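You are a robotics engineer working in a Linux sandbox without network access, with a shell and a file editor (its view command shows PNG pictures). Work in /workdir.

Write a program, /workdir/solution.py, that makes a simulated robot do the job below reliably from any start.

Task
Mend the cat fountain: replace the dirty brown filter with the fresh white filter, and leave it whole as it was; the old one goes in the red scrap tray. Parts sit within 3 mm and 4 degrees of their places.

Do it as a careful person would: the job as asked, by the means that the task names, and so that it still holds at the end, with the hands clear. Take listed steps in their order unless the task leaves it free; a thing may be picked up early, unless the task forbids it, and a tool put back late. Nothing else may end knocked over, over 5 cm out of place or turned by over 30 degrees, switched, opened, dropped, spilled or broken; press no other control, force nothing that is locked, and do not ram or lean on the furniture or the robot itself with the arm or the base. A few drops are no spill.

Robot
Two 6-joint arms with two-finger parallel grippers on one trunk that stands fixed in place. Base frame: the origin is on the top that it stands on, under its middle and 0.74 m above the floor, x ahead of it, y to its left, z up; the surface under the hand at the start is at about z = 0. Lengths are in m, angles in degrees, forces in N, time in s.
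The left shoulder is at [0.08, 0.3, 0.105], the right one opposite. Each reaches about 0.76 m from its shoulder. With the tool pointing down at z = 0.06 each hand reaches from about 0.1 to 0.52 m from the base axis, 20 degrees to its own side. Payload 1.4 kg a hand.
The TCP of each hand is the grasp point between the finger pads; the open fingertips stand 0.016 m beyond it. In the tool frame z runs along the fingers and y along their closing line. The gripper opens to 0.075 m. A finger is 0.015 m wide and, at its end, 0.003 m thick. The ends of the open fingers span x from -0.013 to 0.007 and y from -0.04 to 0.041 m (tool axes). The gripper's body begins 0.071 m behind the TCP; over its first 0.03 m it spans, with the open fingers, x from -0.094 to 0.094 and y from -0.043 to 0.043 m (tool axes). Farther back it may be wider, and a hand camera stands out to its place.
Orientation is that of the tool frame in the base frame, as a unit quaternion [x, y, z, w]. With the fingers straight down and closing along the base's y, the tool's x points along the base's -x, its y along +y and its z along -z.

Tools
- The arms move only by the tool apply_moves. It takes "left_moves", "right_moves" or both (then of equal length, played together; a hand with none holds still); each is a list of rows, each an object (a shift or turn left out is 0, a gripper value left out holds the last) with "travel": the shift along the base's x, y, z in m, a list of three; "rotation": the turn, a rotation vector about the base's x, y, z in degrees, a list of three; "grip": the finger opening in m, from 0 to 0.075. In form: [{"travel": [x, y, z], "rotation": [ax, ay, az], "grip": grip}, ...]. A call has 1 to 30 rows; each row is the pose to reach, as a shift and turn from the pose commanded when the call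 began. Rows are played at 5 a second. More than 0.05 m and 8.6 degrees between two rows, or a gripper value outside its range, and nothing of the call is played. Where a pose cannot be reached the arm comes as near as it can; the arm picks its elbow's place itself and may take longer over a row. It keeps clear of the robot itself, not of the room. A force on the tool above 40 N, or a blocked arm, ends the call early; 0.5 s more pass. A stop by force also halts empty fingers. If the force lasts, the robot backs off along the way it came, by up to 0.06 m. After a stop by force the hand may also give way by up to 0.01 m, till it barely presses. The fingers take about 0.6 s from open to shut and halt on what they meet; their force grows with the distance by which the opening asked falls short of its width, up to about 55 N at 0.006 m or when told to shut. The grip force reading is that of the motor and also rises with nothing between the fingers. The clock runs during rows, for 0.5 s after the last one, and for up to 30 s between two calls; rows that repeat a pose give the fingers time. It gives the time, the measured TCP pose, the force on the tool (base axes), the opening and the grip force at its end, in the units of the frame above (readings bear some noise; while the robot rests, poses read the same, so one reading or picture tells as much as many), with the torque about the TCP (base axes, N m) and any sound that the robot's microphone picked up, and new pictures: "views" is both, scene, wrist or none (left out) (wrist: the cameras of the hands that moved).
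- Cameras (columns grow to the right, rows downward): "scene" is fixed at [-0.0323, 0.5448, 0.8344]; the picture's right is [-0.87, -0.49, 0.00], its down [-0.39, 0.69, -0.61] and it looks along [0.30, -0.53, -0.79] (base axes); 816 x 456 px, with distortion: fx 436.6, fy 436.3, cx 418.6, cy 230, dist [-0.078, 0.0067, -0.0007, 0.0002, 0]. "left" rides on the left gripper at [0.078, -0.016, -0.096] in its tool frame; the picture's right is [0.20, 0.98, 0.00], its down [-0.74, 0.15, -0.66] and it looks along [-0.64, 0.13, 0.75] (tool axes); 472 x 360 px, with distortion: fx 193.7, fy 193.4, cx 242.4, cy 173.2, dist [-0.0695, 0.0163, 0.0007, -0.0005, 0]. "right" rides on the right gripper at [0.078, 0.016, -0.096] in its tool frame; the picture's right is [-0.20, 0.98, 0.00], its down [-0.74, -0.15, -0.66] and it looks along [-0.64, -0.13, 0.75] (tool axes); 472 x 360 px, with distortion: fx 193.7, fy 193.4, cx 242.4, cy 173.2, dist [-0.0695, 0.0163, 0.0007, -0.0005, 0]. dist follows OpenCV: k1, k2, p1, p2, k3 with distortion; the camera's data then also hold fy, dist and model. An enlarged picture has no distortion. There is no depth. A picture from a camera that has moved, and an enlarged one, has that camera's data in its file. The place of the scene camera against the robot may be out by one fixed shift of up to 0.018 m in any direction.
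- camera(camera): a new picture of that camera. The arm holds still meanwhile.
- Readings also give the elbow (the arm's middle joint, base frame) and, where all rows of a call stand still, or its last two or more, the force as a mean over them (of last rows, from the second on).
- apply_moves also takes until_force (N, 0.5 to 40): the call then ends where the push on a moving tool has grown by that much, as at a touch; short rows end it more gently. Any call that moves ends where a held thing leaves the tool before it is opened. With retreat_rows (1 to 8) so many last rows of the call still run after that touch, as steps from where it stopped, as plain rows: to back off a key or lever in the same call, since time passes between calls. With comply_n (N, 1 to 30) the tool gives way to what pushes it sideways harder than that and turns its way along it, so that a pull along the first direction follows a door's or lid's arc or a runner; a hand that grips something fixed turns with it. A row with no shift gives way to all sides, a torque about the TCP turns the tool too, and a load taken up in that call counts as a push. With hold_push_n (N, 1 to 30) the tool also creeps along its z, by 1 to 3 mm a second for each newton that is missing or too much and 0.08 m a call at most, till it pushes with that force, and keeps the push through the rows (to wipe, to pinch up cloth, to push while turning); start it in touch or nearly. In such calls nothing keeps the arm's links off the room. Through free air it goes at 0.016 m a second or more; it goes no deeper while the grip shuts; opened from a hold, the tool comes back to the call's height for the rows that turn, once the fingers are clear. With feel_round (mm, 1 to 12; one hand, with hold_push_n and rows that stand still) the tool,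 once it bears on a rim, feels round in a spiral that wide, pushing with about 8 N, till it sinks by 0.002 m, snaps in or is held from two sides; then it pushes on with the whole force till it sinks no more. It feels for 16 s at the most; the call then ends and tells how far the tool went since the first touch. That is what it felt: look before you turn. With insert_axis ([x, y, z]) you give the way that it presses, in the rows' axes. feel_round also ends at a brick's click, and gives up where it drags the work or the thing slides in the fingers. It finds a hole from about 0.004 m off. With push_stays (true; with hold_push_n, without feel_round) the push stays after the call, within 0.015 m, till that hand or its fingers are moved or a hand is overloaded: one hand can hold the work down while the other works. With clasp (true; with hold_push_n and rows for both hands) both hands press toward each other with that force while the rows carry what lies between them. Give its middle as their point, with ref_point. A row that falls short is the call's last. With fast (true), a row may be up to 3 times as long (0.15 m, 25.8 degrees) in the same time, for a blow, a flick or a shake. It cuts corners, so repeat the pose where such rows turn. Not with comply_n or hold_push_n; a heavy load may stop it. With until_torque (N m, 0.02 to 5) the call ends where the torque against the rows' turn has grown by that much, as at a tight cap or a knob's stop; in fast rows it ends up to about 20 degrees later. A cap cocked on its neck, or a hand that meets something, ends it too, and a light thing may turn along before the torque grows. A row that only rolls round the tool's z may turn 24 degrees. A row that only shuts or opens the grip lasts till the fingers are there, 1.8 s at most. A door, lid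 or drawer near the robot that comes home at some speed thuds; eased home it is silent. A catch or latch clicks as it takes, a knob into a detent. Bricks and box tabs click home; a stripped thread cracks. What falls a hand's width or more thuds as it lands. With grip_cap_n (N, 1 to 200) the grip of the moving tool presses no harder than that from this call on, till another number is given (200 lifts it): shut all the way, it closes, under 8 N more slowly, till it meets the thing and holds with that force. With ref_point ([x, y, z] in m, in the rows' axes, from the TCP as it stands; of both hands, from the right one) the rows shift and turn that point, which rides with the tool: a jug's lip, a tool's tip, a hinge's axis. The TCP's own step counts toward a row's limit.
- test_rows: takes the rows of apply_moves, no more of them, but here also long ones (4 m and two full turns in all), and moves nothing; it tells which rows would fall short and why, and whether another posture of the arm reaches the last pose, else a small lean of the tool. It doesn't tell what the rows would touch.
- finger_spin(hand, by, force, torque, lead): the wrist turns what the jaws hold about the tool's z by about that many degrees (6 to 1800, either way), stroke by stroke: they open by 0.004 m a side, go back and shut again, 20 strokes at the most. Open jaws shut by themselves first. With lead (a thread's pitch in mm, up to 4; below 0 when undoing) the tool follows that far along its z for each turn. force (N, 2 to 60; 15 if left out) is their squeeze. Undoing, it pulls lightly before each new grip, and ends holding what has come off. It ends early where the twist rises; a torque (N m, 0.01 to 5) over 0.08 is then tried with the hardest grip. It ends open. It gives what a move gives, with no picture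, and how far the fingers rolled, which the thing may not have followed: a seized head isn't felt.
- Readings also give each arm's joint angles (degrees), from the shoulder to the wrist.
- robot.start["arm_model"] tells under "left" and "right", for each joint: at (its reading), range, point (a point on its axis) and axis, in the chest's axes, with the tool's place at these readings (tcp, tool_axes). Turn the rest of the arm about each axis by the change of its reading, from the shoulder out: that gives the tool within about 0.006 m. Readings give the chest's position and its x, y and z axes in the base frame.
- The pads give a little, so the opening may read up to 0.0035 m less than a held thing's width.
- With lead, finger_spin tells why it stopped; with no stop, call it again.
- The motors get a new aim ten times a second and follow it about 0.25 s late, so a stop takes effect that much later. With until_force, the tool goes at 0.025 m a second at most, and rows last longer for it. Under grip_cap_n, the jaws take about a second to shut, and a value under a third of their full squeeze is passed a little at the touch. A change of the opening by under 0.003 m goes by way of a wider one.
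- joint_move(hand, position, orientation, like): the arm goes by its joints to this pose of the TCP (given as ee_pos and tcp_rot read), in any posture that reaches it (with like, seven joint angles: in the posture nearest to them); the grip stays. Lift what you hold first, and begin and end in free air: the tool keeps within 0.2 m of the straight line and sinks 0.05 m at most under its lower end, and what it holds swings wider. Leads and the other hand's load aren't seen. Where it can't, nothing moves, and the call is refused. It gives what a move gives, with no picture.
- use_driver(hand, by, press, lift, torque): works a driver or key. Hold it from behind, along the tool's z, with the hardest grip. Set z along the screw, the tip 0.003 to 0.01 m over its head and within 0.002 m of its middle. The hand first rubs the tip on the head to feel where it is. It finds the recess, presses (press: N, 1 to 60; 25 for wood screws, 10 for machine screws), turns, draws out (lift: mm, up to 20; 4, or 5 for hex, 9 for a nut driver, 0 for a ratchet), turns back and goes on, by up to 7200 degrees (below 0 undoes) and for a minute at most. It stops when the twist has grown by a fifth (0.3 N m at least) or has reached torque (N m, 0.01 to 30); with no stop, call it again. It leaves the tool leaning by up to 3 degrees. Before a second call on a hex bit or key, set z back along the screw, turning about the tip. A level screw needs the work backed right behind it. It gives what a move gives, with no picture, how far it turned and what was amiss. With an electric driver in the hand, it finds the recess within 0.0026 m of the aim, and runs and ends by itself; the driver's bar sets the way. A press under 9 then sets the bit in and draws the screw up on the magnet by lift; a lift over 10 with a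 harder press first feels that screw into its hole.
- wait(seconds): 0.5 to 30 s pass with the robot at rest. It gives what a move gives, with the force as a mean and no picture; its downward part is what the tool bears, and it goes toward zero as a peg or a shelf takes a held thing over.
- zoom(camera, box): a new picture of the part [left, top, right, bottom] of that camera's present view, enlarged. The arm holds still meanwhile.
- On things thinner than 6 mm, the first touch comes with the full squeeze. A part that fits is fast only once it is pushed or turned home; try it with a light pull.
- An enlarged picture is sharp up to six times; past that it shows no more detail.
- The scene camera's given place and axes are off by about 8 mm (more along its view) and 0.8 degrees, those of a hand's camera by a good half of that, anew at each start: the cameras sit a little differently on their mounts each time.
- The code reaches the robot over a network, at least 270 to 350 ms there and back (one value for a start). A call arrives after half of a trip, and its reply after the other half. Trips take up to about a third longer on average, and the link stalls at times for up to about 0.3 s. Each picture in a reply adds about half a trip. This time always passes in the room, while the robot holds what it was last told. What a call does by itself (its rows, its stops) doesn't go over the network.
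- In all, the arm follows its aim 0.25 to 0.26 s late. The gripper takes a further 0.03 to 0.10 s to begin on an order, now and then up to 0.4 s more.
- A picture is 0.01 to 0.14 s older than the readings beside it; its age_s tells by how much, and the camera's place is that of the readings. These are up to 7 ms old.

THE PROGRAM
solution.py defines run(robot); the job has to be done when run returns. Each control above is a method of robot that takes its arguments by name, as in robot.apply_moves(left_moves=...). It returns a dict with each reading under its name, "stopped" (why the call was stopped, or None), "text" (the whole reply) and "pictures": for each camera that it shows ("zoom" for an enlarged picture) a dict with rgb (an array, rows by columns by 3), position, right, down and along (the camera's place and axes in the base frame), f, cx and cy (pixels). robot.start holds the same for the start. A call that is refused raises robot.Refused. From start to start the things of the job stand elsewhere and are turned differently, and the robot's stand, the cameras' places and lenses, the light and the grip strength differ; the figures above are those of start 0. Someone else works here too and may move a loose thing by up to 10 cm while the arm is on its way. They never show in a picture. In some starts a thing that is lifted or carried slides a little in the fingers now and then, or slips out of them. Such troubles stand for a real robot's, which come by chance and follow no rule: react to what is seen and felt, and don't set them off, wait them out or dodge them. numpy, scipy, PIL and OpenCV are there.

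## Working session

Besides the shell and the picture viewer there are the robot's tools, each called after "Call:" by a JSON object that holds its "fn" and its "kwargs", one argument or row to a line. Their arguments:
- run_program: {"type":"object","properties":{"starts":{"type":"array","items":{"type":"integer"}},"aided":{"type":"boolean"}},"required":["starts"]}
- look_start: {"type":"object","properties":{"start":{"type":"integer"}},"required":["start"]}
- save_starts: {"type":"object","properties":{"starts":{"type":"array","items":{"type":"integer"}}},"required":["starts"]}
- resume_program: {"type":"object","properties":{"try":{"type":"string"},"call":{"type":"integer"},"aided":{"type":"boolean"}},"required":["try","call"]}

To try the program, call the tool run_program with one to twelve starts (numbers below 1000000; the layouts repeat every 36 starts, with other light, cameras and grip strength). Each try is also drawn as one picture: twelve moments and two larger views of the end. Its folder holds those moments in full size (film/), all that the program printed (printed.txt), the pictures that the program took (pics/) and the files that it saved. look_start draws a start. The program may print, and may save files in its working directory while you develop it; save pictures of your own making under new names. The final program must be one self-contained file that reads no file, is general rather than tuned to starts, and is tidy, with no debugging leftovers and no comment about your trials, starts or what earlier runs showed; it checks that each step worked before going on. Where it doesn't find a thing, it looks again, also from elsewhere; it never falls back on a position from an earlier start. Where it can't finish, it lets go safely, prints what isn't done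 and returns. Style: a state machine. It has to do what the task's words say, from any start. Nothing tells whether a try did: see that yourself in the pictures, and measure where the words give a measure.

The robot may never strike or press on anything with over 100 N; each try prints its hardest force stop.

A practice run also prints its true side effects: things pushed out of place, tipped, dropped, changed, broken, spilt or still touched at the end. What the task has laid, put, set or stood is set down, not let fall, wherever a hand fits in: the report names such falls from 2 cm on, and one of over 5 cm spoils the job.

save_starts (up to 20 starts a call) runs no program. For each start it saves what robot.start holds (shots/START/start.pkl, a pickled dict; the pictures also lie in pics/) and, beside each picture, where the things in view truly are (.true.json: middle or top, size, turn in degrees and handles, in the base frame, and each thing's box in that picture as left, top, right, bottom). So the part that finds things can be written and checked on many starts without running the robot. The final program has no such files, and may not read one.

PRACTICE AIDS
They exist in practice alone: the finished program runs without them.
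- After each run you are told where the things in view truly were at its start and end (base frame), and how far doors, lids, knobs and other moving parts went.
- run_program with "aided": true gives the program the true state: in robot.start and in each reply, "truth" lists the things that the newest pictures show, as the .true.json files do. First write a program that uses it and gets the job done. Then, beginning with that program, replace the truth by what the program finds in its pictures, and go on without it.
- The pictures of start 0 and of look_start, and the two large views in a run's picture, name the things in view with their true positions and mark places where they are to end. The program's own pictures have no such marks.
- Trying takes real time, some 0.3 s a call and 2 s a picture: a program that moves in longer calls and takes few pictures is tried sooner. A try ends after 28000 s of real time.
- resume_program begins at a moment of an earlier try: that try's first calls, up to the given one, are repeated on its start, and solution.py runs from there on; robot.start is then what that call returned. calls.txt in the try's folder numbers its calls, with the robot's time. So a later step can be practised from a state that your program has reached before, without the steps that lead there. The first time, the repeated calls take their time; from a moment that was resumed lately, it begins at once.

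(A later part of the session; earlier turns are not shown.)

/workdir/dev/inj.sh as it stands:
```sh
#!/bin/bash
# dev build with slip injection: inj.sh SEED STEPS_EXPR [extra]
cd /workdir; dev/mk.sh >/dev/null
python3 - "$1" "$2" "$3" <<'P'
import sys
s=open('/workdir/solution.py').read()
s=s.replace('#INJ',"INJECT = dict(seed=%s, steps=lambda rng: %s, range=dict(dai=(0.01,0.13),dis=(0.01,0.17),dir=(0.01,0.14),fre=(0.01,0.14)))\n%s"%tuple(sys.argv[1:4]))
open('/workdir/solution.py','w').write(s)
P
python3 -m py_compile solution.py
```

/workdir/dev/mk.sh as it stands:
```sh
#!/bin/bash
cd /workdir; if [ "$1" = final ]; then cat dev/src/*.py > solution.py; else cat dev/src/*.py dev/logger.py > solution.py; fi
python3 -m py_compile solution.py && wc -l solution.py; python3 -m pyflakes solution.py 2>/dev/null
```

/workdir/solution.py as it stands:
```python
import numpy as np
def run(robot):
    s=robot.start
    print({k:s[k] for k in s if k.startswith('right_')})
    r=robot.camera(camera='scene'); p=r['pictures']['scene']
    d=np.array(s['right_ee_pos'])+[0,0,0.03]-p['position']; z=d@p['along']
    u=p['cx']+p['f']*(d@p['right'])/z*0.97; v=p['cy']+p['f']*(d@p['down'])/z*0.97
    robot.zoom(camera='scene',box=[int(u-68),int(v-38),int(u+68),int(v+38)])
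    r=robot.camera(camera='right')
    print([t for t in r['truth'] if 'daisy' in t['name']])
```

```bash
cd /workdir/dev; sed -n 1,300p src/70_job.py
```

```text
# ---------------------------------------------------------------- the job

State = Enum("State", "WAKE CALIBRATE SURVEY PLAN APPROACH GRASP LIFT CARRY AIM SET_DOWN CENTRE THREAD SEAT PRESS "
                      "RELEASE CHECK FIND PICK_UP TURN_OVER INSPECT GIVE_UP DONE")
ASIDE, IN_TRAY, ON_PIPE = "aside", "into the tray", "onto the pipe"
STEPS = ((DAISY, ASIDE), (DISH, ASIDE), (DIRTY_FILTER, IN_TRAY),
         (FRESH_FILTER, ON_PIPE), (DISH, ON_PIPE), (DAISY, ON_PIPE))
MOST_TROUBLES = 7       # for one step


class Job:
    """The state machine. Each state is the method of the same name, which returns the next state."""

    def __init__(self, robot):
        self.robot = robot
        self.arms = [Arm(robot, side) for side in SIDES]
        self.calibrated = False
        self.poses = {}                                     # where each thing was last seen
        self.stack = [BASIN, DIRTY_FILTER, DISH, DAISY]     # what the fountain consists of at present
        self.yaws = {}                                      # how the parts sat in the fountain
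        self.rests = {}                                     # for each part, a place on the table or the tray
        self.todo = list(STEPS)
        self.troubles = Counter()
        self.arm, self.holding, self.width = self.arms[0], False, 0.0
        self.in_hand = self.goal = None                     # the part's pose in the tool's axes, and where it is to go

    def run(self):
        state = State.WAKE
        while state is not State.DONE:
            try:
                state = getattr(self, state.name.lower())()
            except (Trouble, self.robot.Refused) as trouble:
                print(f"{state.name}: {trouble}")
                state = self.after_trouble()

    def after_trouble(self):
        if self.holding and self.fingers_empty():
            self.holding, self.poses[self.part] = False, self.held_pose.level(0.0)
        self.troubles[len(self.todo)] += 1
        if self.troubles[len(self.todo)] > MOST_TROUBLES:
            return State.GIVE_UP
        if not self.calibrated:
            return State.WAKE
        if FRESH_FILTER not in self.poses or TRAY not in self.poses:
            return State.SURVEY
        if not self.todo:
            return State.INSPECT
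        if not self.holding:
            return State.FIND
        return State.TURN_OVER if self.goal.tilt > 5 else State.LIFT

    @property
    def part(self):
        return self.todo[0][0]

    @property
    def destination(self):
        return self.todo[0][1]

    @property
    def base(self):
        """The thing by which the part's goal is found."""
        return TRAY if self.destination == IN_TRAY else DISH if self.part is DAISY else BASIN

    @property
    def eye(self):
        """The arm that looks at that thing. A filter or the dish hides the basin from the hand that holds it."""
        return self.other(self.arm) if self.base is BASIN else self.arm

    @property
    def fountain(self):
        return self.poses[BASIN].p

    @property
    def held_pose(self):
        return self.arm.pose @ self.in_hand

    def other(self, arm):
        return self.arms[arm is self.arms[0]]

    def tool_for(self, pose):
        return pose @ self.in_hand.inverse()

    def covers(self):
        return self.part.covers(self.held_pose) if self.holding else []

    # ---- seeing

    def note(self, thing, pose):
        """Remembers a thing's pose; the parts of the fountain go with each other."""
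        if thing in self.stack and abs(pose.p[2] - thing.seat) < 0.01 or not self.calibrated:
            for each in self.stack:
                self.poses[each] = Pose(pose.p, self.poses.get(each, pose).R).level(each.seat)
        self.poses[thing] = pose if thing.grip else pose.level(0.0)
        return pose

    def sight(self, arm, thing, guess=None, rough=False, turned=True):
        """The pose of a thing that stands about where it is thought to, or None."""
        guess = guess or self.poses[thing]
        view = arm.look(thing.bounds(guess, 0.03 if rough else 0.012))
        pose = measure(view, thing, guess, rough, self.covers(), turned)
        if not pose and not rough:
            pose = measure(view, thing, guess, True, self.covers(), turned)
        return self.note(thing, pose) if pose and self.could_rest(thing, pose) else None

    def could_rest(self, thing, pose):
        """Whether the thing can stand like this. What looks like a white filter floating is the basin's rim."""
        if thing is FRESH_FILTER and pose.p[2] > 0.04 and pose.tilt < 18:
            return norm((pose.p - self.fountain)[:2]) < 0.015
        return -0.04 < pose.p[2] < 0.15 and (pose.tilt < 60 or thing in self.rests)

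    def guesses(self, view, thing):
        """Where the picture suggests that a thing is. A part that has been carried may have fallen any way."""
        last, carried = self.poses.get(thing), thing in self.rests and thing not in self.stack
        heights = {0.0, thing.seat, DISH.seat + 0.01} if carried else {thing.seat * (thing in self.stack)}
        turn = last.level(0.0).R if last else None
        found = [(score, Pose(point, turn)) for z in heights for score, point in search(view, thing, z, self.covers())
                 if not carried or z == 0 or norm((point - self.fountain)[:2]) < 0.15]
        if carried and thing is DAISY:
            found += [(score, Pose(point + DAISY.height * UP, np.diag([1, -1, -1])))
                      for score, point in search(view, DAISY_STEM, 0.0)]
        found = [(score + 0.3 * bool(last and norm((pose.p - last.p)[:2]) < 0.13), pose) for score, pose in found
                 if min(arm.radius(pose.p) for arm in self.arms) < 0.55]
        yield from (pose for _, pose in sorted(found, key=lambda each: -each[0])[:4])
        if carried and thing in FILTERS:
            yield from search_on_edge(view, thing, self.fountain)

    def spot(self, arm, thing):
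        """The pose of a thing that is anywhere in the camera's present view, or None."""
        pose = self.sight(arm, thing) if thing in self.poses else None
        if pose:
            return pose
        poses = (self.sight(arm, thing, guess, rough=True) for guess in self.guesses(arm.look(), thing))
        return next(filter(None, poses), None)

    def seek(self, thing):
        """Looks for a thing with the free hands, from near where it was and then all over the table.
        Returns the arm that sees it."""
        arms = [arm for arm in self.arms if not (self.holding and arm is self.arm)]
        stances = [(arm, arm.lookout(direction)) for direction in LOOKOUTS for arm in arms]
        if thing in self.poses:
            last = at_height(self.poses[thing].p, 0.2)
            stances[:0] = [(arm, arm.easy_stance(arm.within(last, 0.17, np.clip(arm.radius(last) - 0.07, 0.17, 0.42))))
                           for arm in sorted(arms, key=lambda arm: arm.radius(last))]
        for arm, stance in stances:
            if stance is None:
                continue
            if not self.holding:
                self.other(arm).go_home()
            arm.travel(stance)
            if self.spot(arm, thing):
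                return arm
        raise Trouble(f"the {thing.name} is nowhere to be seen")

    def take_hold(self, width):
        """Shuts the fingers, and tells by their opening that they have the part."""
        self.arm.grip(0.0)
        if abs(self.arm.opening - width) > 0.005:
            raise Trouble(f"the fingers missed the {self.part.name}")
        self.holding, self.width = True, self.arm.opening
        self.in_hand = self.arm.pose.inverse() @ self.poses[self.part]
        self.stack = [each for each in self.stack if each is not self.part]

    def fingers_empty(self):
        return self.arm.opening < self.width - 0.008

    def check_hold(self):
        """Makes sure that the part is still in the fingers, and measures how it sits there."""
        part, guess = self.part, self.held_pose
        view = self.arm.look(part.bounds(guess, 0.012))
        pose = measure(view, part, guess) or measure(view, part, guess, rough=True)
        if not pose or norm(pose.p - guess.p) > 0.008:
            self.arm.grip(0.0)
        if self.fingers_empty():
            raise Trouble(f"the {part.name} slipped out of the fingers")
        if pose:
            self.in_hand = self.arm.pose.inverse() @ pose
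        self.poses[part] = self.held_pose

    # ---- states: getting ready

    def wake(self):
        """Finds where each camera sits against its fingertips, and raises the hands."""
        self.calibration = Calibration(self.arms)
        for arm in self.arms:
            views = [arm.look(arm.pose.apply(FINGERS))]
            arm.travel(arm.easy_stance(at_height(arm.pose.p, 0.2)) or arm.lookout(0), 0.0, grip=OPEN)
            for direction in (-30, 0, 30, 60, -60):
                arm.travel(arm.lookout(direction))
                views.append(arm.look(arm.pose.apply(FINGERS)))
                tips = finger_tips(views, arm.pose, arm.opening) if len(views) > 2 else None
                if tips is not None:
                    break
            arm.go_home()
            if tips is None:
                raise Trouble(f"the {arm.side} camera doesn't show the fingertips")
            self.calibration.add_tips(arm, tips)
        return State.CALIBRATE

    def calibrate(self):
        """Finds the fountain, and corrects both arms' readings by looking at its dish from several sides."""
        self.seek(DISH)
        for arm in sorted(self.arms, key=lambda arm: arm.radius(self.fountain)):
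            self.other(arm).go_home()
            for offset in ([-0.1, 0.06, 0.22], [0.0, 0.0, 0.195], [-0.06, -0.06, 0.19], None):
                if offset:
                    point = self.fountain + rot_z(arm.azimuth(self.fountain)) @ offset
                    stance = arm.easy_stance(arm.within(point, 0.15, 0.46 + offset[0] / 2))
                else:
                    stance = watch_pose(arm, self.fountain, self.other(arm), [self.other(arm).q])
                if stance is None:
                    continue
                arm.travel(stance)
                dish = self.sight(arm, DISH, rough=True) or self.spot(arm, DISH)
                if not dish:
                    raise Trouble("the dish is out of sight")
                dish, agreed = self.calibration.add_dish(arm, dish)
                if not agreed:
                    raise Trouble("the views of the dish don't agree")
                self.note(DISH, dish)
            arm.go_home()
        self.calibrated = True
        return State.SURVEY

    def survey(self):
        """Makes sure of the fresh filter and the tray before the fountain is opened."""
        self.seek(FRESH_FILTER)
        self.seek(TRAY)
        return State.PLAN

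    # ---- states: moving one part

    def plan(self):
        """Chooses the arm, the grip and the goal for the next step."""
        part, pose = self.part, self.poses[self.part]
        if pose.tilt > 50 and part.rim:
            return State.PICK_UP
        goal = {ON_PIPE: Pose(at_height(self.fountain, part.seat), rot_z(self.yaws.get(part, 0.0))),
                IN_TRAY: self.poses[TRAY].level(TRAY_FLOOR), ASIDE: pose}[self.destination]
        for arm in sorted(self.arms, key=lambda arm: max(arm.radius(pose.p), arm.radius(goal.p))):
            if arm.radius(pose.p) > 0.53:
                continue
            self.other(arm).go_home()
            if self.destination == ASIDE:
                goal = self.free_spot(arm, part) or self.rests.get(part)
            if goal and self.choose_grip(arm, goal):
                self.rests[part] = self.goal if self.destination != ON_PIPE else self.rests.get(part, pose)
                return State.APPROACH
        if self.destination == IN_TRAY and self.stack == [BASIN]:
            self.todo.insert(0, (part, ON_PIPE))    # one arm hands it over to the other by way of the pipe
            return State.PLAN
        raise Trouble(f"neither arm can take the {part.name} {self.destination}")

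    def choose_grip(self, arm, goal):
        plan = plan_grip(arm, self.part, self.poses[self.part], goal, self.fountain, self.destination != ON_PIPE)
        if plan:
            self.arm, (self.in_hand, self.goal) = arm, plan
        return bool(plan)

    def free_spot(self, arm, part):
        """A place on the table where the arm can lay the part, or None."""
        views = []
        for directions in ((0, 30, 60), (-30, -60)):
            for direction in directions:
                arm.travel(arm.lookout(direction))
                views.append(arm.look())
            spot = parking_spot(arm, part, free_room(views), self.fountain)
            if spot is not None:
                return Pose(spot)
        return None

    def approach(self):
        """Brings the open hand over the part, and looks whether it is still there."""
        arm, part, planned = self.arm, self.part, self.poses[self.part]
        tool = self.tool_for(planned)
        above = self.tool_for(planned.level(planned.p[2] + 0.08))
        above.p[2] = max(min(above.p[2], TRAVEL_HEIGHT - 0.025), tool.p[2] + 0.04)
        arm.travel(above, grip=part.width + 0.028)
        pose = self.spot(arm, part)
        if not pose:
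            raise Trouble(f"the {part.name} isn't where it was")
        return State.GRASP if norm(pose.p - planned.p) < 0.02 and self.choose_grip(arm, self.goal) else State.PLAN

    def grasp(self):
        """Goes down round the hub, centres on it by sight, and grips."""
        arm, part = self.arm, self.part
        for lift in (0.025, 0.0, 0.0, 0.0):
            planned = self.poses[part]
            tool = self.tool_for(planned @ Pose(lift * UP))
            if lift == 0 and norm(arm.pose.p - tool.p) < 0.001:
                break
            if arm.pose.p[2] - tool.p[2] > 0.004 and arm.lower(tool):
                raise Trouble(f"the hand met something over the {part.name}")
            arm.settle(tool)
            pose = self.sight(arm, part)
            if not pose or norm(pose.p - planned.p) > 0.008:
                raise Trouble(f"the {part.name} has moved")
        if part in self.stack:
```

```bash
cd /workdir/dev; sed -n 300,600p src/70_job.py
```

```text
        if part in self.stack:
            self.yaws.setdefault(FRESH_FILTER if part is DIRTY_FILTER else part, self.poses[part].yaw)
        self.take_hold(part.width)
        return State.LIFT

    def lift(self):
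        """Draws the part straight up till it is clear of everything."""
        pose = self.held_pose
        height = CARRY_HEIGHT + self.part.radius * np.sin(np.radians(pose.tilt)) * (pose.tilt > 5)
        self.arm.move(self.tool_for(Pose(at_height(pose.p, height), pose.R)), step=0.008)
        self.check_hold()
        return State.CARRY

    def carry_to(self, point, height=CARRY_HEIGHT):
        """Carries the part level, turned as it is to end."""
        clear = self.tool_for(self.goal.level(CARRY_HEIGHT)).p[2]
        self.arm.travel(self.tool_for(Pose(at_height(point, height), self.goal.R)), clear)

    def carry(self):
        """Takes the part over its goal; short of the tray, so that the camera sees past the part."""
        arm, point = self.arm, self.goal.p
        self.other(arm).go_home()
        if self.destination == IN_TRAY:
            point = arm.within(point, 0.0, max(arm.radius(point) - 0.06, 0.18))
        self.carry_to(point)
        self.check_hold()
        return State.SET_DOWN if self.destination == ASIDE else State.AIM

    def aim(self):
        """Looks again at what is to take the part, and brings the part right over it."""
        arm, eye, base, planned = self.arm, self.eye, self.base, self.goal
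        if eye is not arm:
            eye.travel(watch_pose(eye, self.fountain, arm, [arm.q, arm.joints(self.tool_for(planned), arm.q)[0]]))
        pose = self.sight(eye, base)
        in_place = pose and norm((pose.p - planned.p)[:2]) < 0.025
        if not in_place:
            self.other(arm).go_home()
            self.carry_to(arm.lookout(0).p)
            self.seek(base)
        self.goal = Pose(at_height(self.poses[base].p, planned.p[2]), planned.R)
        if base is TRAY:
            self.goal = self.goal.turned(arm.azimuth(self.goal.p) - arm.azimuth(planned.p))
        elif not in_place:
            raise Trouble(f"the {base.name} isn't where it was")
        self.carry_to(self.goal.p)
        self.check_hold()
        return State.THREAD if self.destination == ON_PIPE else State.SET_DOWN

    def set_down(self):
        """Lowers the part till the table or the tray bears it."""
        arm = self.arm
        arm.move(self.tool_for(self.goal.shifted(0.05 * UP)), step=0.015)
        self.check_hold()
        arm.settle(self.tool_for(self.goal.shifted(0.045 * UP)), 0.002)
        arm.lower(self.tool_for(self.goal.shifted(0.012 * UP)))
        if not arm.lower(self.tool_for(self.goal.shifted(-0.04 * UP)), 0.006):
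            raise Trouble(f"nothing bears the {self.part.name}")
        arm.relax()
        self.check_hold()
        if self.held_pose.p[2] > self.goal.p[2] + 0.022:
            raise Trouble(f"something is in the way of the {self.part.name}")
        return State.CENTRE if self.destination == IN_TRAY else State.RELEASE

    def centre(self):
        """Shifts the dirty filter to the middle of the tray, in which it rests."""
        arm, floor = self.arm, self.held_pose.p[2]
        for _ in range(3):
            rest = self.held_pose
            tray = self.sight(arm, TRAY, Pose(rest.p - TRAY_FLOOR * UP, self.poses[TRAY].R), rough=True, turned=False)
            if not tray or norm((rest.p - tray.p)[:2]) > 0.03:
                raise Trouble("the tray isn't under the filter")
            if norm((rest.p - tray.p)[:2]) < 0.002:
                break
            middle = Pose(tray.p, self.goal.R)
            arm.move(self.tool_for(rest.level(floor + 0.01)), step=0.005, free=False)
            arm.settle(self.tool_for(middle.level(floor + 0.007)))
            arm.move(self.tool_for(middle.level(floor - 0.002)), step=0.003, free=False)
            self.check_hold()
        return State.RELEASE

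    def on_pipe_axis(self):
        """The held part's pose in axes that stand at the pipe's foot, from one picture of both."""
        part, eye, base, guess = self.part, self.eye, self.base, self.held_pose
        view = eye.look(np.vstack([part.bounds(guess, 0.008), base.bounds(self.poses[base], -0.02 * (base is DISH))]))
        pose = measure(view, part, guess)
        under = measure(view, base, self.poses[base], covers=part.covers(pose or guess))
        if not pose or not under:
            self.check_hold()
            raise Trouble(f"the {part.name} and the {base.name} aren't both in sight")
        self.note(base, under)
        return (under @ Pose(-base.seat * UP, rot_z(-under.yaw))).inverse() @ pose

    def tool_to(self, seen, point):
        """The tool's pose that takes the part from where it is seen to a point in the same axes, upright."""
        held = self.held_pose
        upright = rot_z(wrap(self.goal.yaw - held.yaw)) @ rot_z(seen.yaw) @ seen.R.T @ held.R
        return self.tool_for(Pose(held.p + point - seen.p, upright))

    def thread(self):
        """Centres the bore just over the pipe, and tries whether it goes on."""
        arm, part, tool_to = self.arm, self.part, self.tool_to
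        mouth = BASIN.height - part.bore
        seen = self.on_pipe_axis()
        for aim in [np.zeros(3), np.zeros(3), *ring(0.0015, 0.0, np.radians([0, 120, 240, 60, 180, 300]))]:
            for _ in range(6):
                centred = norm((seen.p - aim)[:2]) < 0.002
                if norm((seen.p - aim)[:2]) < 0.0007 and seen.p[2] < mouth + 0.005 and seen.tilt < 1.2:
                    break
                arm.move(tool_to(seen, aim + (mouth + (0.003 if centred else 0.006)) * UP), step=0.005)
                seen = self.on_pipe_axis()
            arm.heard = ""
            arm.lower(tool_to(seen, aim + (mouth - 0.009) * UP))
            seen = self.on_pipe_axis()
            if seen.p[2] < mouth - 0.0035 and norm(seen.p[:2]) < 0.003:
                return State.SEAT
            arm.move(tool_to(seen, at_height(seen.p, mouth + 0.006)), step=0.005, free=False)
            self.check_hold()
            seen = self.on_pipe_axis()
        raise Trouble(f"the {part.name} doesn't go onto the pipe")

    def seat(self):
        """Slides the part down the pipe. The dish has some play on it, so it is centred just over its seat."""
        arm, part = self.arm, self.part
        seen = self.on_pipe_axis()
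        if part is DISH:
            arm.lower(self.tool_to(seen, (part.seat + 0.005) * UP))
            for corrections_left in (3, 2, 1, 0):
                seen = self.on_pipe_axis()
                if norm(seen.p[:2]) < 0.0007 or not corrections_left:
                    break
                arm.move(self.tool_to(seen, (part.seat + 0.005) * UP), step=0.005, free=False)
        arm.lower(self.tool_to(seen, at_height(seen.p, part.seat - 0.004)))
        return State.PRESS if part is DAISY else State.RELEASE

    def press(self):
        """Pushes the daisy home till it snaps in."""
        arm = self.arm
        for depth in (0.008, 0.014, 0.02, 0.028):
            if "snap" not in arm.heard:
                arm.move(arm.pose.shifted(-depth * UP), step=0.004, free=False)
        if "snap" not in arm.heard:
            raise Trouble("the daisy doesn't snap in")
        return State.RELEASE

    def release(self):
        """Lets the part go where it rests, and rises."""
        arm, part = self.arm, self.part
        arm.relax()
        self.poses[part] = self.held_pose
        self.let_go()
        arm.move(arm.raised(arm.pose, arm.pose.p[2] + 0.035), step=0.01)
        self.other(arm).go_home()
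        return State.CHECK

    def let_go(self):
        self.arm.grip(self.part.width + 0.02)
        self.holding = False

    def lies_aside(self):
        """Whether the part lies flat on the table, out of the way of everything else."""
        part, pose = self.part, self.poses[self.part]
        gaps = [norm((other.p - pose.p)[:2]) - part.radius - thing.radius - 0.03 * (thing is BASIN)
                for thing, other in self.poses.items() if thing is not part]
        return pose.p[2] < 0.025 and pose.tilt < 9 and min(gaps) > 0.005

    def in_tray(self):
        """Whether the dirty filter lies flat in the tray, as one hand sees both."""
        pose = self.spot(self.seek(TRAY), DIRTY_FILTER)
        offset = pose and self.poses[TRAY].inverse() @ pose
        return bool(offset and (np.abs(offset.p[:2]) < [0.032, 0.024]).all() and offset.tilt < 6)

    def check(self):
        """Looks whether the part lies as it should."""
        arm, part = self.arm, self.part
        pose = self.spot(arm, part)
        if not pose:
            raise Trouble(f"the {part.name} isn't where it was let go")
        if self.destination == ON_PIPE:
            good = abs(pose.p[2] - part.seat) < 0.004 and pose.tilt < 4
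        else:
            good = self.in_tray() if self.destination == IN_TRAY else self.lies_aside()
        if not good:
            raise Trouble(f"the {part.name} doesn't lie as it should")
        if self.destination == ON_PIPE:
            self.stack.append(part)
            self.note(part, pose)
        self.todo.pop(0)
        return State.PLAN if self.todo else State.INSPECT

    # ---- states: getting a part back

    def find(self):
        """Takes the empty hand away, and looks for the part wherever it is."""
        self.let_go()
        self.arm = self.seek(self.part)
        return State.CHECK if self.destination == ASIDE and self.lies_aside() else State.PLAN

    def pick_up(self):
        """Takes a part that lies on edge or upside down by its rim, and lifts it clear."""
        part, planned, rest = self.part, self.poses[self.part], self.rests[self.part]
        self.arm.go_home()
        for elsewhere, arm in product((False, True), sorted(self.arms, key=lambda arm: arm.radius(rest.p))):
            self.other(arm).travel(self.other(arm).lookout(100))
            spot = self.free_spot(arm, part) if elsewhere else rest
            arm.go_home()
            plan = spot and plan_turn(arm, part, planned, spot.p, self.fountain)
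            if plan:
                break
        else:
            raise Trouble(f"neither arm can turn the {part.name} over")
        self.arm, (self.in_hand, pinched, high, self.goal) = arm, plan
        arm.swing(self.tool_for(high), grip=part.width + 0.018)
        arm.move(drawn_back(self.tool_for(pinched)), step=0.015)
        self.poses[part] = pinched.shifted((self.sight(arm, part) or planned).p - planned.p)
        tool = self.tool_for(self.poses[part])
        arm.settle(drawn_back(tool), 0.002)
        if arm.lower(tool):
            raise Trouble(f"the hand met something by the {part.name}")
        self.take_hold(part.rim[2])
        arm.move(tool.shifted(0.03 * UP), self.tool_for(high), step=0.015)
        return State.TURN_OVER

    def turn_over(self):
        """Turns that part's top up, stands its lower edge on the table, and lets it sink onto its foot."""
        arm, goal = self.arm, self.goal
        arm.swing(self.tool_for(goal.shifted(CARRY_HEIGHT * UP)))
        arm.move(self.tool_for(goal.shifted(0.03 * UP)), step=0.015)
        self.poses[self.part] = goal.level(0.0)
        arm.lower(self.tool_for(goal.shifted(-0.03 * UP)), 0.006)
        arm.relax()
        self.let_go()
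        arm.move(drawn_back(arm.pose).shifted(-0.01 * UP), step=0.008)
        arm.move(arm.pose.shifted(CARRY_HEIGHT * UP))
        arm.swing(arm.lookout(0))
        return State.FIND

    # ---- states: ending

    def inspect(self):
        """Looks over the finished work, and takes the hands clear."""
        if not self.in_tray():
            self.todo.append((DIRTY_FILTER, IN_TRAY))
            raise Trouble("the dirty filter is out of the tray")
        for arm in self.arms:
            arm.go_home()
        print("The fountain is whole, with the fresh filter in it; the dirty one lies in the tray.")
        return State.DONE

    def give_up(self):
        """Lays down what is held, takes the hands clear, and tells what is left."""
        print("Not done: " + ("; ".join(f"{part.name} {where}" for part, where in self.todo) or "the last look"))
        with suppress(Trouble, self.robot.Refused):
            self.other(self.arm).go_home()
        if self.holding:
            self.goal = self.rests[self.part]
            with suppress(Trouble, self.robot.Refused):
                self.lift()
                self.carry_to(self.goal.p)
            with suppress(Trouble, self.robot.Refused):
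                self.arm.lower(self.arm.pose.shifted(-(self.held_pose.p[2] + 0.03) * UP))
            with suppress(Trouble, self.robot.Refused):
                self.arm.relax()
                self.let_go()
        with suppress(Trouble, self.robot.Refused):
            self.arm.go_home()
        return State.DONE


def run(robot):
    Job(robot).run()
```

```bash
cd /workdir/dev; cat t26.py; cat inj_report.py; cat show.py; ls ../runs | tail -15; cat ed.py
```

```text
__name__='x';exec(open('/workdir/dev/t6.py').read())
st=pickle.load(open('/workdir/shots/0/start.pkl','rb'));arms=[Arm(R(st),s) for s in SIDES]
rng=np.random.default_rng(0);C=Counter()
for n in range(36):
    if not os.path.exists(f'/workdir/shots/{n}/start.pkl'): continue
    T=truth(n);g=lambda k: at_height(T[k]['centre'],0) if k in T else None
    F=g('blue fountain dish');W=g('fresh white filter');Y=g('red scrap tray')
    if W is None or Y is None: continue
    out=[]
    for part,rest in ((FRESH_FILTER,W),(DIRTY_FILTER,Y),(DAISY,None))[int(sys.argv[1]):]:
        if part is DAISY:
            a=arms[n%2]; rest=a.base+rng.uniform(.24,.4)*heading(rng.uniform(10,80)*np.sign(a.base[1])); sh=rng.uniform(.35,1); p=F+sh*(rest-F); p=a.within(p,0.21,1); th=rng.choice([180,158]); az=rng.uniform(0,360)
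            pose=Pose(p+0.036*UP,Rotation.from_euler('ZYZ',[az,th,0],degrees=True).as_matrix())
        else:
            az=np.degrees(np.arctan2(*(rest-F)[1::-1]))+rng.uniform(-25,25); th=rng.uniform(55,90); inside=rng.random()<0.15
            d=0.09+0.083/np.tan(np.radians(th))-0.063*np.cos(np.radians(th)) if not inside else 0.01
            pose=Pose(F+d*heading(az)+(0.056*inside+0.063*np.sin(np.radians(th)))*UP,Rotation.from_euler('ZYZ',[az+rng.uniform(-15,15),th,0],degrees=True).as_matrix())
        t=time.time();r=[plan_turn(a,part,pose,rest,F) for a in arms];C[part.name,any(r)]+=1
        out.append('%s %3d r %.2f %.2f %s %.0fs'%(part.name[:5],th,*[a.radius(pose.p) for a in arms],['%d/%d'%(180-(x[1]@x[0].inverse()).tilt,x[3].tilt) if x else '-' for x in r],time.time()-t))
    print(n,' | '.join(out),flush=True)
print(C)
import sys,glob,re,os
for r in sorted(glob.glob('/workdir/runs/%s*'%sys.argv[1])):
    T=open(r+'/log.txt').read().split('\n');out=[]
    for i,l in enumerate(T):
        if 'INJECT' in l or ('left the tool' in l and 'TROUBLE' in l):
            j=next((k for k in range(i,len(T)) if T[k].startswith('FIND')),None)
            if j is None: out.append(l.strip()+' (no find)');continue
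            e=next(k for k in range(j+1,len(T)) if T[k][:1].isupper())
            m=[x for x in T[j:e] if '[true' in x]
            f=[x for x in m if 'None' not in x]
            out.append('%s -> %s %s %s'%(l.strip()[7:] if 'INJECT' in l else 'REAL',m and m[-1][m[-1].index('[true'):],m and m[0].split()[0]+'-'+m[-1].split()[0],'found '+re.search(r': (\[.*?) d=',f[-1]).group(1) if f else 'NOT FOUND'))
    p=open(r+'/printed.txt').read().strip().split('\n')
    print(os.path.basename(r),'|',p[-1][:60]);[print('    ',o) for o in out]
exec(open('/workdir/dev/lib.py').read())
TH={t.name:t for t in (BASIN,DISH,DAISY,FRESH_FILTER,DIRTY_FILTER,TRAY)}
def covs(f): return [Cover(Pose(c[0],c[1]),*c[2:]) for c in f['covers']]
def pic(l):
    v=mkview(l);P=[];G=[]
    for f in l['fits']:
        if f['pose'] is not None:
            p=Pose(*f['pose']);m,n,px,g=match_edges(v,TH[f['name']],p,0.001,covs(f));P+=list(p.apply(m));G+=list(g)
    return draw(v,np.array(P),2,G,l['tag']+' '+l['side'][0]+' '+' '.join(f['name'][:5]+('' if f['pose'] is not None else '-') for f in l['fits']))
if __name__=='__main__':
    L=load(sys.argv[1]);idx=[]
    for a in sys.argv[2].split(','):
        a=[int(x) for x in a.split('-')];idx+=list(range(a[0],min(a[-1]+1,len(L))))
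    n=2 if len(idx)<=4 else 3 if len(idx)<=6 else 4 if len(idx)<=12 else 5
    sheet([pic(L[i]) for i in idx],n,(1600//n,1600//n*360//472))
020_start135
020_start139
021_start0
021_start1
021_start10
021_start11
021_start13
021_start2
021_start3
021_start4
021_start5
021_start6
021_start7
021_start9
022_start11
def sub(f,*pairs):
    p='/workdir/dev/'+(f if '/' in f or f=='logger.py' else 'src/'+f);s=open(p).read()
    for a,b in zip(pairs[::2],pairs[1::2]):
        assert s.count(a)==1,(s.count(a),a)
        s=s.replace(a,b)
    open(p,'w').write(s)
```

```bash
cd /workdir/dev; ./inj.sh 5 "[6]" "INJECT['stop']=1; MOST_TROUBLES=4; INJECT['range'].update(dai=(0.095,0.2))"; wc -l ../solution.py
```

```text
1700 ../solution.py
```

Call:
{"fn": "run_program", "kwargs": {
  "starts": [0,1,2,3,4,5,6,7,9,10,11,13],
  "aided": true
}}

```text
start 0: the program ran to its end; ended at 499 s after 184 calls; force stops 0; side effects: none; picture: runs/023_start0/film.png
truly, at the start (base frame, m): fountain basin middle [0.285, -0.052, 0.063], turned -140.0 degrees; fresh white filter middle [0.374, -0.279, 0.013], turned -178.0 degrees; blue fountain dish middle [0.285, -0.052, 0.095], turned -140.0 degrees; daisy spout middle [0.285, -0.052, 0.13], turned -140.0 degrees; scrap tray top [0.267, 0.284, 0.004], turned -68.0 degrees; red scrap tray middle [0.267, 0.284, 0.013], turned -68.0 degrees; leaflet middle [0.622, 0.014, 0.133], turned -88.0 degrees; can of pet food middle [0.65, 0.58, 0.055], turned -82.0 degrees
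truly, at the end (base frame, m): fountain basin middle [0.285, -0.052, 0.063], turned -140.0 degrees; fresh white filter middle [0.374, -0.279, 0.013], turned -178.0 degrees; blue fountain dish middle [0.285, -0.052, 0.095], turned -140.0 degrees; daisy spout middle [0.226, -0.242, 0.018], turned 123.0 degrees; scrap tray top [0.267, 0.284, 0.004], turned -68.0 degrees; red scrap tray middle [0.267, 0.284, 0.013], turned -68.0 degrees
CARRY: the daisy slipped out of the fingers
PICK_UP: neither arm can turn the daisy over
PICK_UP: neither arm can turn the daisy over
PICK_UP: neither arm can turn the daisy over
PICK_UP: neither arm can turn the daisy over
Not done: daisy aside; dish aside; dirty filter into the tray; fresh filter onto the pipe; dish onto the pipe; daisy onto the pipe

start 1: the program ran to its end; ended at 528 s after 188 calls; force stops 0; side effects: none; picture: runs/023_start1/film.png
truly, at the start (base frame, m): fountain basin middle [0.306, -0.006, 0.063], turned -64.0 degrees; fresh white filter middle [0.26, -0.307, 0.013], turned 177.0 degrees; blue fountain dish middle [0.306, -0.006, 0.095], turned -64.0 degrees; daisy spout middle [0.306, -0.006, 0.13], turned -64.0 degrees; scrap tray top [0.326, 0.287, 0.004], turned -93.0 degrees; red scrap tray middle [0.326, 0.287, 0.013], turned -93.0 degrees; leaflet middle [0.634, 0.024, 0.133], turned -90.0 degrees; can of pet food middle [0.65, 0.58, 0.055], turned -82.0 degrees
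truly, at the end (base frame, m): fountain basin middle [0.306, -0.006, 0.063], turned -64.0 degrees; fresh white filter middle [0.26, -0.307, 0.013], turned 177.0 degrees; blue fountain dish middle [0.306, -0.006, 0.095], turned -65.0 degrees; daisy spout middle [0.259, 0.146, 0.018], turned 75.0 degrees; scrap tray top [0.326, 0.287, 0.004], turned -93.0 degrees; red scrap tray middle [0.326, 0.287, 0.013], turned -93.0 degrees
CARRY: the daisy slipped out of the fingers
PICK_UP: neither arm can turn the daisy over
PICK_UP: neither arm can turn the daisy over
PICK_UP: neither arm can turn the daisy over
PICK_UP: neither arm can turn the daisy over
Not done: daisy aside; dish aside; dirty filter into the tray; fresh filter onto the pipe; dish onto the pipe; daisy onto the pipe

start 2: the program ran to its end; ended at 568 s after 232 calls; force stops 0; side effects: none; picture: runs/023_start2/film.png
truly, at the start (base frame, m): fountain basin middle [0.235, 0.0, 0.063], turned -84.0 degrees; fresh white filter middle [0.397, -0.202, 0.013], turned -127.0 degrees; blue fountain dish middle [0.235, 0.0, 0.095], turned -84.0 degrees; daisy spout middle [0.235, 0.0, 0.13], turned -84.0 degrees; scrap tray top [0.262, 0.26, 0.004], turned -56.0 degrees; red scrap tray middle [0.262, 0.26, 0.013], turned -56.0 degrees; leaflet middle [0.609, 0.079, 0.133], turned -90.0 degrees; can of pet food middle [0.65, 0.58, 0.055], turned -82.0 degrees
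truly, at the end (base frame, m): fountain basin middle [0.235, 0.0, 0.063], turned -84.0 degrees; fresh white filter middle [0.397, -0.202, 0.013], turned -127.0 degrees; blue fountain dish middle [0.235, 0.0, 0.095], turned -84.0 degrees; daisy spout middle [0.129, 0.209, 0.019], turned -112.0 degrees; scrap tray top [0.263, 0.261, 0.004], turned -56.0 degrees; red scrap tray middle [0.263, 0.261, 0.013], turned -56.0 degrees; leaflet middle [0.609, 0.079, 0.133], turned -90.0 degrees
CARRY: the daisy slipped out of the fingers
FIND: the daisy is nowhere to be seen
PICK_UP: neither arm can turn the daisy over
PICK_UP: neither arm can turn the daisy over
PICK_UP: neither arm can turn the daisy over
Not done: daisy aside; dish aside; dirty filter into the tray; fresh filter onto the pipe; dish onto the pipe; daisy onto the pipe

start 3: the program ran to its end; ended at 158 s after 87 calls; force stops 0; side effects: none; picture: runs/023_start3/film.png
truly, at the start (base frame, m): fountain basin middle [0.298, 0.027, 0.063], turned -97.0 degrees; fresh white filter middle [0.294, -0.253, 0.013], turned -120.0 degrees; blue fountain dish middle [0.298, 0.027, 0.095], turned -97.0 degrees; daisy spout middle [0.298, 0.027, 0.13], turned -97.0 degrees; scrap tray top [0.365, 0.263, 0.004], turned -95.0 degrees; red scrap tray middle [0.365, 0.263, 0.013], turned -95.0 degrees; leaflet middle [0.604, -0.009, 0.133], turned -95.0 degrees; can of pet food middle [0.65, 0.58, 0.055], turned -82.0 degrees
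truly, at the end (base frame, m): fountain basin middle [0.298, 0.027, 0.063], turned -97.0 degrees; fresh white filter middle [0.294, -0.253, 0.013], turned -120.0 degrees; blue fountain dish middle [0.298, 0.027, 0.095], turned -97.0 degrees; daisy spout middle [0.203, 0.245, 0.018], turned -72.0 degrees; scrap tray top [0.365, 0.263, 0.004], turned -95.0 degrees; red scrap tray middle [0.365, 0.263, 0.013], turned -95.0 degrees
CARRY: the daisy slipped out of the fingers

start 4: the program ran to its end; ended at 314 s after 158 calls; force stops 0; side effects: none; picture: runs/023_start4/film.png
truly, at the start (base frame, m): fountain basin middle [0.229, -0.016, 0.063], turned -136.0 degrees; fresh white filter middle [0.261, -0.299, 0.013], turned 50.0 degrees; blue fountain dish middle [0.229, -0.016, 0.095], turned -136.0 degrees; daisy spout middle [0.229, -0.016, 0.13], turned -136.0 degrees; scrap tray top [0.261, 0.296, 0.004], turned -115.0 degrees; red scrap tray middle [0.261, 0.296, 0.013], turned -115.0 degrees; leaflet middle [0.523, -0.132, 0.133], turned -86.0 degrees; can of pet food middle [0.65, 0.58, 0.055], turned -82.0 degrees
truly, at the end (base frame, m): fountain basin middle [0.229, -0.016, 0.063], turned -136.0 degrees; fresh white filter middle [0.261, -0.299, 0.013], turned 50.0 degrees; blue fountain dish middle [0.229, -0.016, 0.095], turned -136.0 degrees; daisy spout middle [0.227, -0.132, 0.021], turned -160.0 degrees; scrap tray top [0.261, 0.296, 0.004], turned -115.0 degrees; red scrap tray middle [0.261, 0.296, 0.013], turned -115.0 degrees; leaflet middle [0.523, -0.132, 0.133], turned -86.0 degrees
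CARRY: the daisy slipped out of the fingers
PLAN: neither arm can take the daisy aside
PLAN: neither arm can take the daisy aside
PLAN: neither arm can take the daisy aside
PLAN: neither arm can take the daisy aside
Not done: daisy aside; dish aside; dirty filter into the tray; fresh filter onto the pipe; dish onto the pipe; daisy onto the pipe

start 5: the program ran to its end; ended at 468 s after 166 calls; force stops 0; side effects: none; picture: runs/023_start5/film.png
truly, at the start (base frame, m): fountain basin middle [0.255, -0.065, 0.063], turned -85.0 degrees; fresh white filter middle [0.285, -0.424, 0.013], turned 66.0 degrees; blue fountain dish middle [0.255, -0.065, 0.095], turned -85.0 degrees; daisy spout middle [0.255, -0.065, 0.13], turned -85.0 degrees; scrap tray top [0.296, 0.152, 0.004], turned -95.0 degrees; leaflet middle [0.526, -0.139, 0.133], turned -88.0 degrees; red scrap tray middle [0.296, 0.152, 0.013], turned -95.0 degrees
truly, at the end (base frame, m): fountain basin middle [0.255, -0.065, 0.063], turned -85.0 degrees; fresh white filter middle [0.285, -0.424, 0.013], turned 66.0 degrees; blue fountain dish middle [0.255, -0.065, 0.095], turned -85.0 degrees; daisy spout middle [0.368, -0.131, 0.018], turned 57.0 degrees; red scrap tray middle [0.296, 0.152, 0.013], turned -95.0 degrees; leaflet middle [0.526, -0.139, 0.133], turned -88.0 degrees
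CARRY: the daisy slipped out of the fingers
PICK_UP: neither arm can turn the daisy over
PICK_UP: neither arm can turn the daisy over
PICK_UP: neither arm can turn the daisy over
PICK_UP: neither arm can turn the daisy over
Not done: daisy aside; dish aside; dirty filter into the tray; fresh filter onto the pipe; dish onto the pipe; daisy onto the pipe

start 6: the program ran to its end; ended at 354 s after 199 calls; force stops 0; side effects: none; picture: runs/023_start6/film.png
truly, at the start (base frame, m): fountain basin middle [0.238, -0.059, 0.063], turned -70.0 degrees; fresh white filter middle [0.28, -0.316, 0.013], turned 145.0 degrees; blue fountain dish middle [0.238, -0.059, 0.095], turned -70.0 degrees; daisy spout middle [0.238, -0.059, 0.13], turned -70.0 degrees; scrap tray top [0.272, 0.274, 0.004], turned -115.0 degrees; red scrap tray middle [0.272, 0.274, 0.013], turned -115.0 degrees; leaflet middle [0.552, 0.117, 0.133], turned -80.0 degrees; can of pet food middle [0.65, 0.58, 0.055], turned -82.0 degrees
truly, at the end (base frame, m): fountain basin middle [0.238, -0.059, 0.063], turned -70.0 degrees; fresh white filter middle [0.28, -0.316, 0.013], turned 145.0 degrees; blue fountain dish middle [0.238, -0.057, 0.095], turned -69.0 degrees; daisy spout middle [0.241, -0.198, 0.018], turned -116.0 degrees; scrap tray top [0.272, 0.274, 0.004], turned -115.0 degrees; red scrap tray middle [0.272, 0.274, 0.013], turned -115.0 degrees; leaflet middle [0.552, 0.117, 0.133], turned -80.0 degrees
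CARRY: the daisy slipped out of the fingers
GRASP: the hand met something over the daisy
GRASP: the hand met something over the daisy
GRASP: the hand met something over the daisy
GRASP: the hand met something over the daisy
Not done: daisy aside; dish aside; dirty filter into the tray; fresh filter onto the pipe; dish onto the pipe; daisy onto the pipe

start 7: the program ran to its end; ended at 177 s after 93 calls; force stops 0; side effects: none; picture: runs/023_start7/film.png
truly, at the start (base frame, m): fountain basin middle [0.231, -0.033, 0.063], turned -84.0 degrees; fresh white filter middle [0.304, -0.261, 0.013], turned 76.0 degrees; blue fountain dish middle [0.231, -0.033, 0.095], turned -84.0 degrees; daisy spout middle [0.231, -0.033, 0.13], turned -84.0 degrees; scrap tray top [0.294, 0.297, 0.004], turned -120.0 degrees; red scrap tray middle [0.294, 0.297, 0.013], turned -120.0 degrees; leaflet middle [0.598, -0.006, 0.133], turned -83.0 degrees; can of pet food middle [0.65, 0.58, 0.055], turned -82.0 degrees
truly, at the end (base frame, m): fountain basin middle [0.231, -0.033, 0.063], turned -84.0 degrees; fresh white filter middle [0.304, -0.261, 0.013], turned 76.0 degrees; blue fountain dish middle [0.231, -0.033, 0.095], turned -84.0 degrees; daisy spout middle [0.198, -0.34, 0.018], turned -117.0 degrees; scrap tray top [0.294, 0.297, 0.004], turned -120.0 degrees; red scrap tray middle [0.294, 0.297, 0.013], turned -120.0 degrees
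CARRY: the daisy slipped out of the fingers

start 9: the program ran to its end; ended at 314 s after 185 calls; force stops 0; side effects: none; picture: runs/023_start9/film.png
truly, at the start (base frame, m): fountain basin middle [0.28, -0.06, 0.063], turned -46.0 degrees; fresh white filter middle [0.264, -0.339, 0.013], turned 99.0 degrees; blue fountain dish middle [0.28, -0.06, 0.095], turned -46.0 degrees; daisy spout middle [0.28, -0.06, 0.13], turned -46.0 degrees; scrap tray top [0.265, 0.231, 0.004], turned -86.0 degrees; red scrap tray middle [0.265, 0.231, 0.013], turned -86.0 degrees; leaflet middle [0.587, -0.052, 0.133], turned -92.0 degrees; can of pet food middle [0.65, 0.53, 0.055], turned -82.0 degrees
truly, at the end (base frame, m): fountain basin middle [0.28, -0.059, 0.063], turned -46.0 degrees; fresh white filter middle [0.264, -0.339, 0.013], turned 99.0 degrees; blue fountain dish middle [0.28, -0.058, 0.095], turned -46.0 degrees; daisy spout middle [0.283, -0.208, 0.018], turned -73.0 degrees; scrap tray top [0.265, 0.231, 0.004], turned -86.0 degrees; red scrap tray middle [0.265, 0.231, 0.013], turned -86.0 degrees; leaflet middle [0.587, -0.052, 0.133], turned -92.0 degrees
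CARRY: the daisy slipped out of the fingers
GRASP: the hand met something over the daisy
GRASP: the hand met something over the daisy
GRASP: the hand met something over the daisy
GRASP: the hand met something over the daisy
Not done: daisy aside; dish aside; dirty filter into the tray; fresh filter onto the pipe; dish onto the pipe; daisy onto the pipe

start 10: the program ran to its end; ended at 155 s after 94 calls; force stops 0; side effects: none; picture: runs/023_start10/film.png
truly, at the start (base frame, m): fountain basin middle [0.296, 0.016, 0.063], turned -64.0 degrees; fresh white filter middle [0.27, -0.285, 0.013], turned -35.0 degrees; blue fountain dish middle [0.296, 0.016, 0.095], turned -64.0 degrees; daisy spout middle [0.296, 0.016, 0.13], turned -64.0 degrees; scrap tray top [0.257, 0.345, 0.004], turned -103.0 degrees; red scrap tray middle [0.257, 0.345, 0.013], turned -103.0 degrees; leaflet middle [0.579, -0.059, 0.133], turned -88.0 degrees; can of pet food middle [0.65, 0.63, 0.055], turned -82.0 degrees
truly, at the end (base frame, m): fountain basin middle [0.296, 0.016, 0.063], turned -64.0 degrees; fresh white filter middle [0.27, -0.285, 0.013], turned -35.0 degrees; blue fountain dish middle [0.296, 0.016, 0.095], turned -64.0 degrees; daisy spout middle [0.301, 0.181, 0.018], turned -37.0 degrees; scrap tray top [0.257, 0.345, 0.004], turned -103.0 degrees; red scrap tray middle [0.257, 0.345, 0.013], turned -103.0 degrees; leaflet middle [0.579, -0.059, 0.133], turned -88.0 degrees
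CARRY: the daisy slipped out of the fingers

start 11: the program ran to its end; ended at 521 s after 183 calls; force stops 0; side effects: none; picture: runs/023_start11/film.png
truly, at the start (base frame, m): fountain basin middle [0.267, -0.004, 0.063], turned -71.0 degrees; fresh white filter middle [0.37, -0.262, 0.013], turned 113.0 degrees; blue fountain dish middle [0.267, -0.004, 0.095], turned -71.0 degrees; daisy spout middle [0.267, -0.004, 0.13], turned -71.0 degrees; scrap tray top [0.34, 0.283, 0.004], turned -90.0 degrees; red scrap tray middle [0.34, 0.283, 0.013], turned -90.0 degrees; leaflet middle [0.607, -0.102, 0.133], turned -84.0 degrees; can of pet food middle [0.65, 0.58, 0.055], turned -82.0 degrees
truly, at the end (base frame, m): fountain basin middle [0.267, -0.004, 0.063], turned -71.0 degrees; fresh white filter middle [0.37, -0.262, 0.013], turned 113.0 degrees; blue fountain dish middle [0.267, -0.004, 0.095], turned -71.0 degrees; daisy spout middle [0.224, -0.157, 0.018], turned 48.0 degrees; scrap tray top [0.34, 0.283, 0.004], turned -90.0 degrees; red scrap tray middle [0.34, 0.283, 0.013], turned -90.0 degrees; leaflet middle [0.607, -0.102, 0.133], turned -84.0 degrees
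CARRY: the daisy slipped out of the fingers
PICK_UP: neither arm can turn the daisy over
PICK_UP: neither arm can turn the daisy over
PICK_UP: neither arm can turn the daisy over
PICK_UP: neither arm can turn the daisy over
Not done: daisy aside; dish aside; dirty filter into the tray; fresh filter onto the pipe; dish onto the pipe; daisy onto the pipe

start 13: the program ran to its end; ended at 636 s after 234 calls; force stops 0; side effects: none; picture: runs/023_start13/film.png
truly, at the start (base frame, m): fountain basin middle [0.341, 0.009, 0.063], turned -59.0 degrees; fresh white filter middle [0.252, -0.223, 0.013], turned -69.0 degrees; blue fountain dish middle [0.341, 0.009, 0.095], turned -59.0 degrees; daisy spout middle [0.341, 0.009, 0.13], turned -59.0 degrees; scrap tray top [0.275, 0.26, 0.004], turned -102.0 degrees; red scrap tray middle [0.275, 0.26, 0.013], turned -102.0 degrees; leaflet middle [0.615, 0.083, 0.133], turned -87.0 degrees; can of pet food middle [0.65, 0.58, 0.055], turned -82.0 degrees
truly, at the end (base frame, m): fountain basin middle [0.341, 0.009, 0.063], turned -59.0 degrees; fresh white filter middle [0.252, -0.223, 0.013], turned -69.0 degrees; blue fountain dish middle [0.341, 0.009, 0.095], turned -59.0 degrees; daisy spout middle [0.292, 0.125, 0.019], turned 89.0 degrees; scrap tray top [0.275, 0.26, 0.004], turned -102.0 degrees; red scrap tray middle [0.275, 0.26, 0.013], turned -102.0 degrees
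CARRY: the daisy slipped out of the fingers
PICK_UP: neither arm can turn the daisy over
PICK_UP: neither arm can turn the daisy over
PICK_UP: neither arm can turn the daisy over
PICK_UP: neither arm can turn the daisy over
Not done: daisy aside; dish aside; dirty filter into the tray; fresh filter onto the pipe; dish onto the pipe; daisy onto the pipe
```

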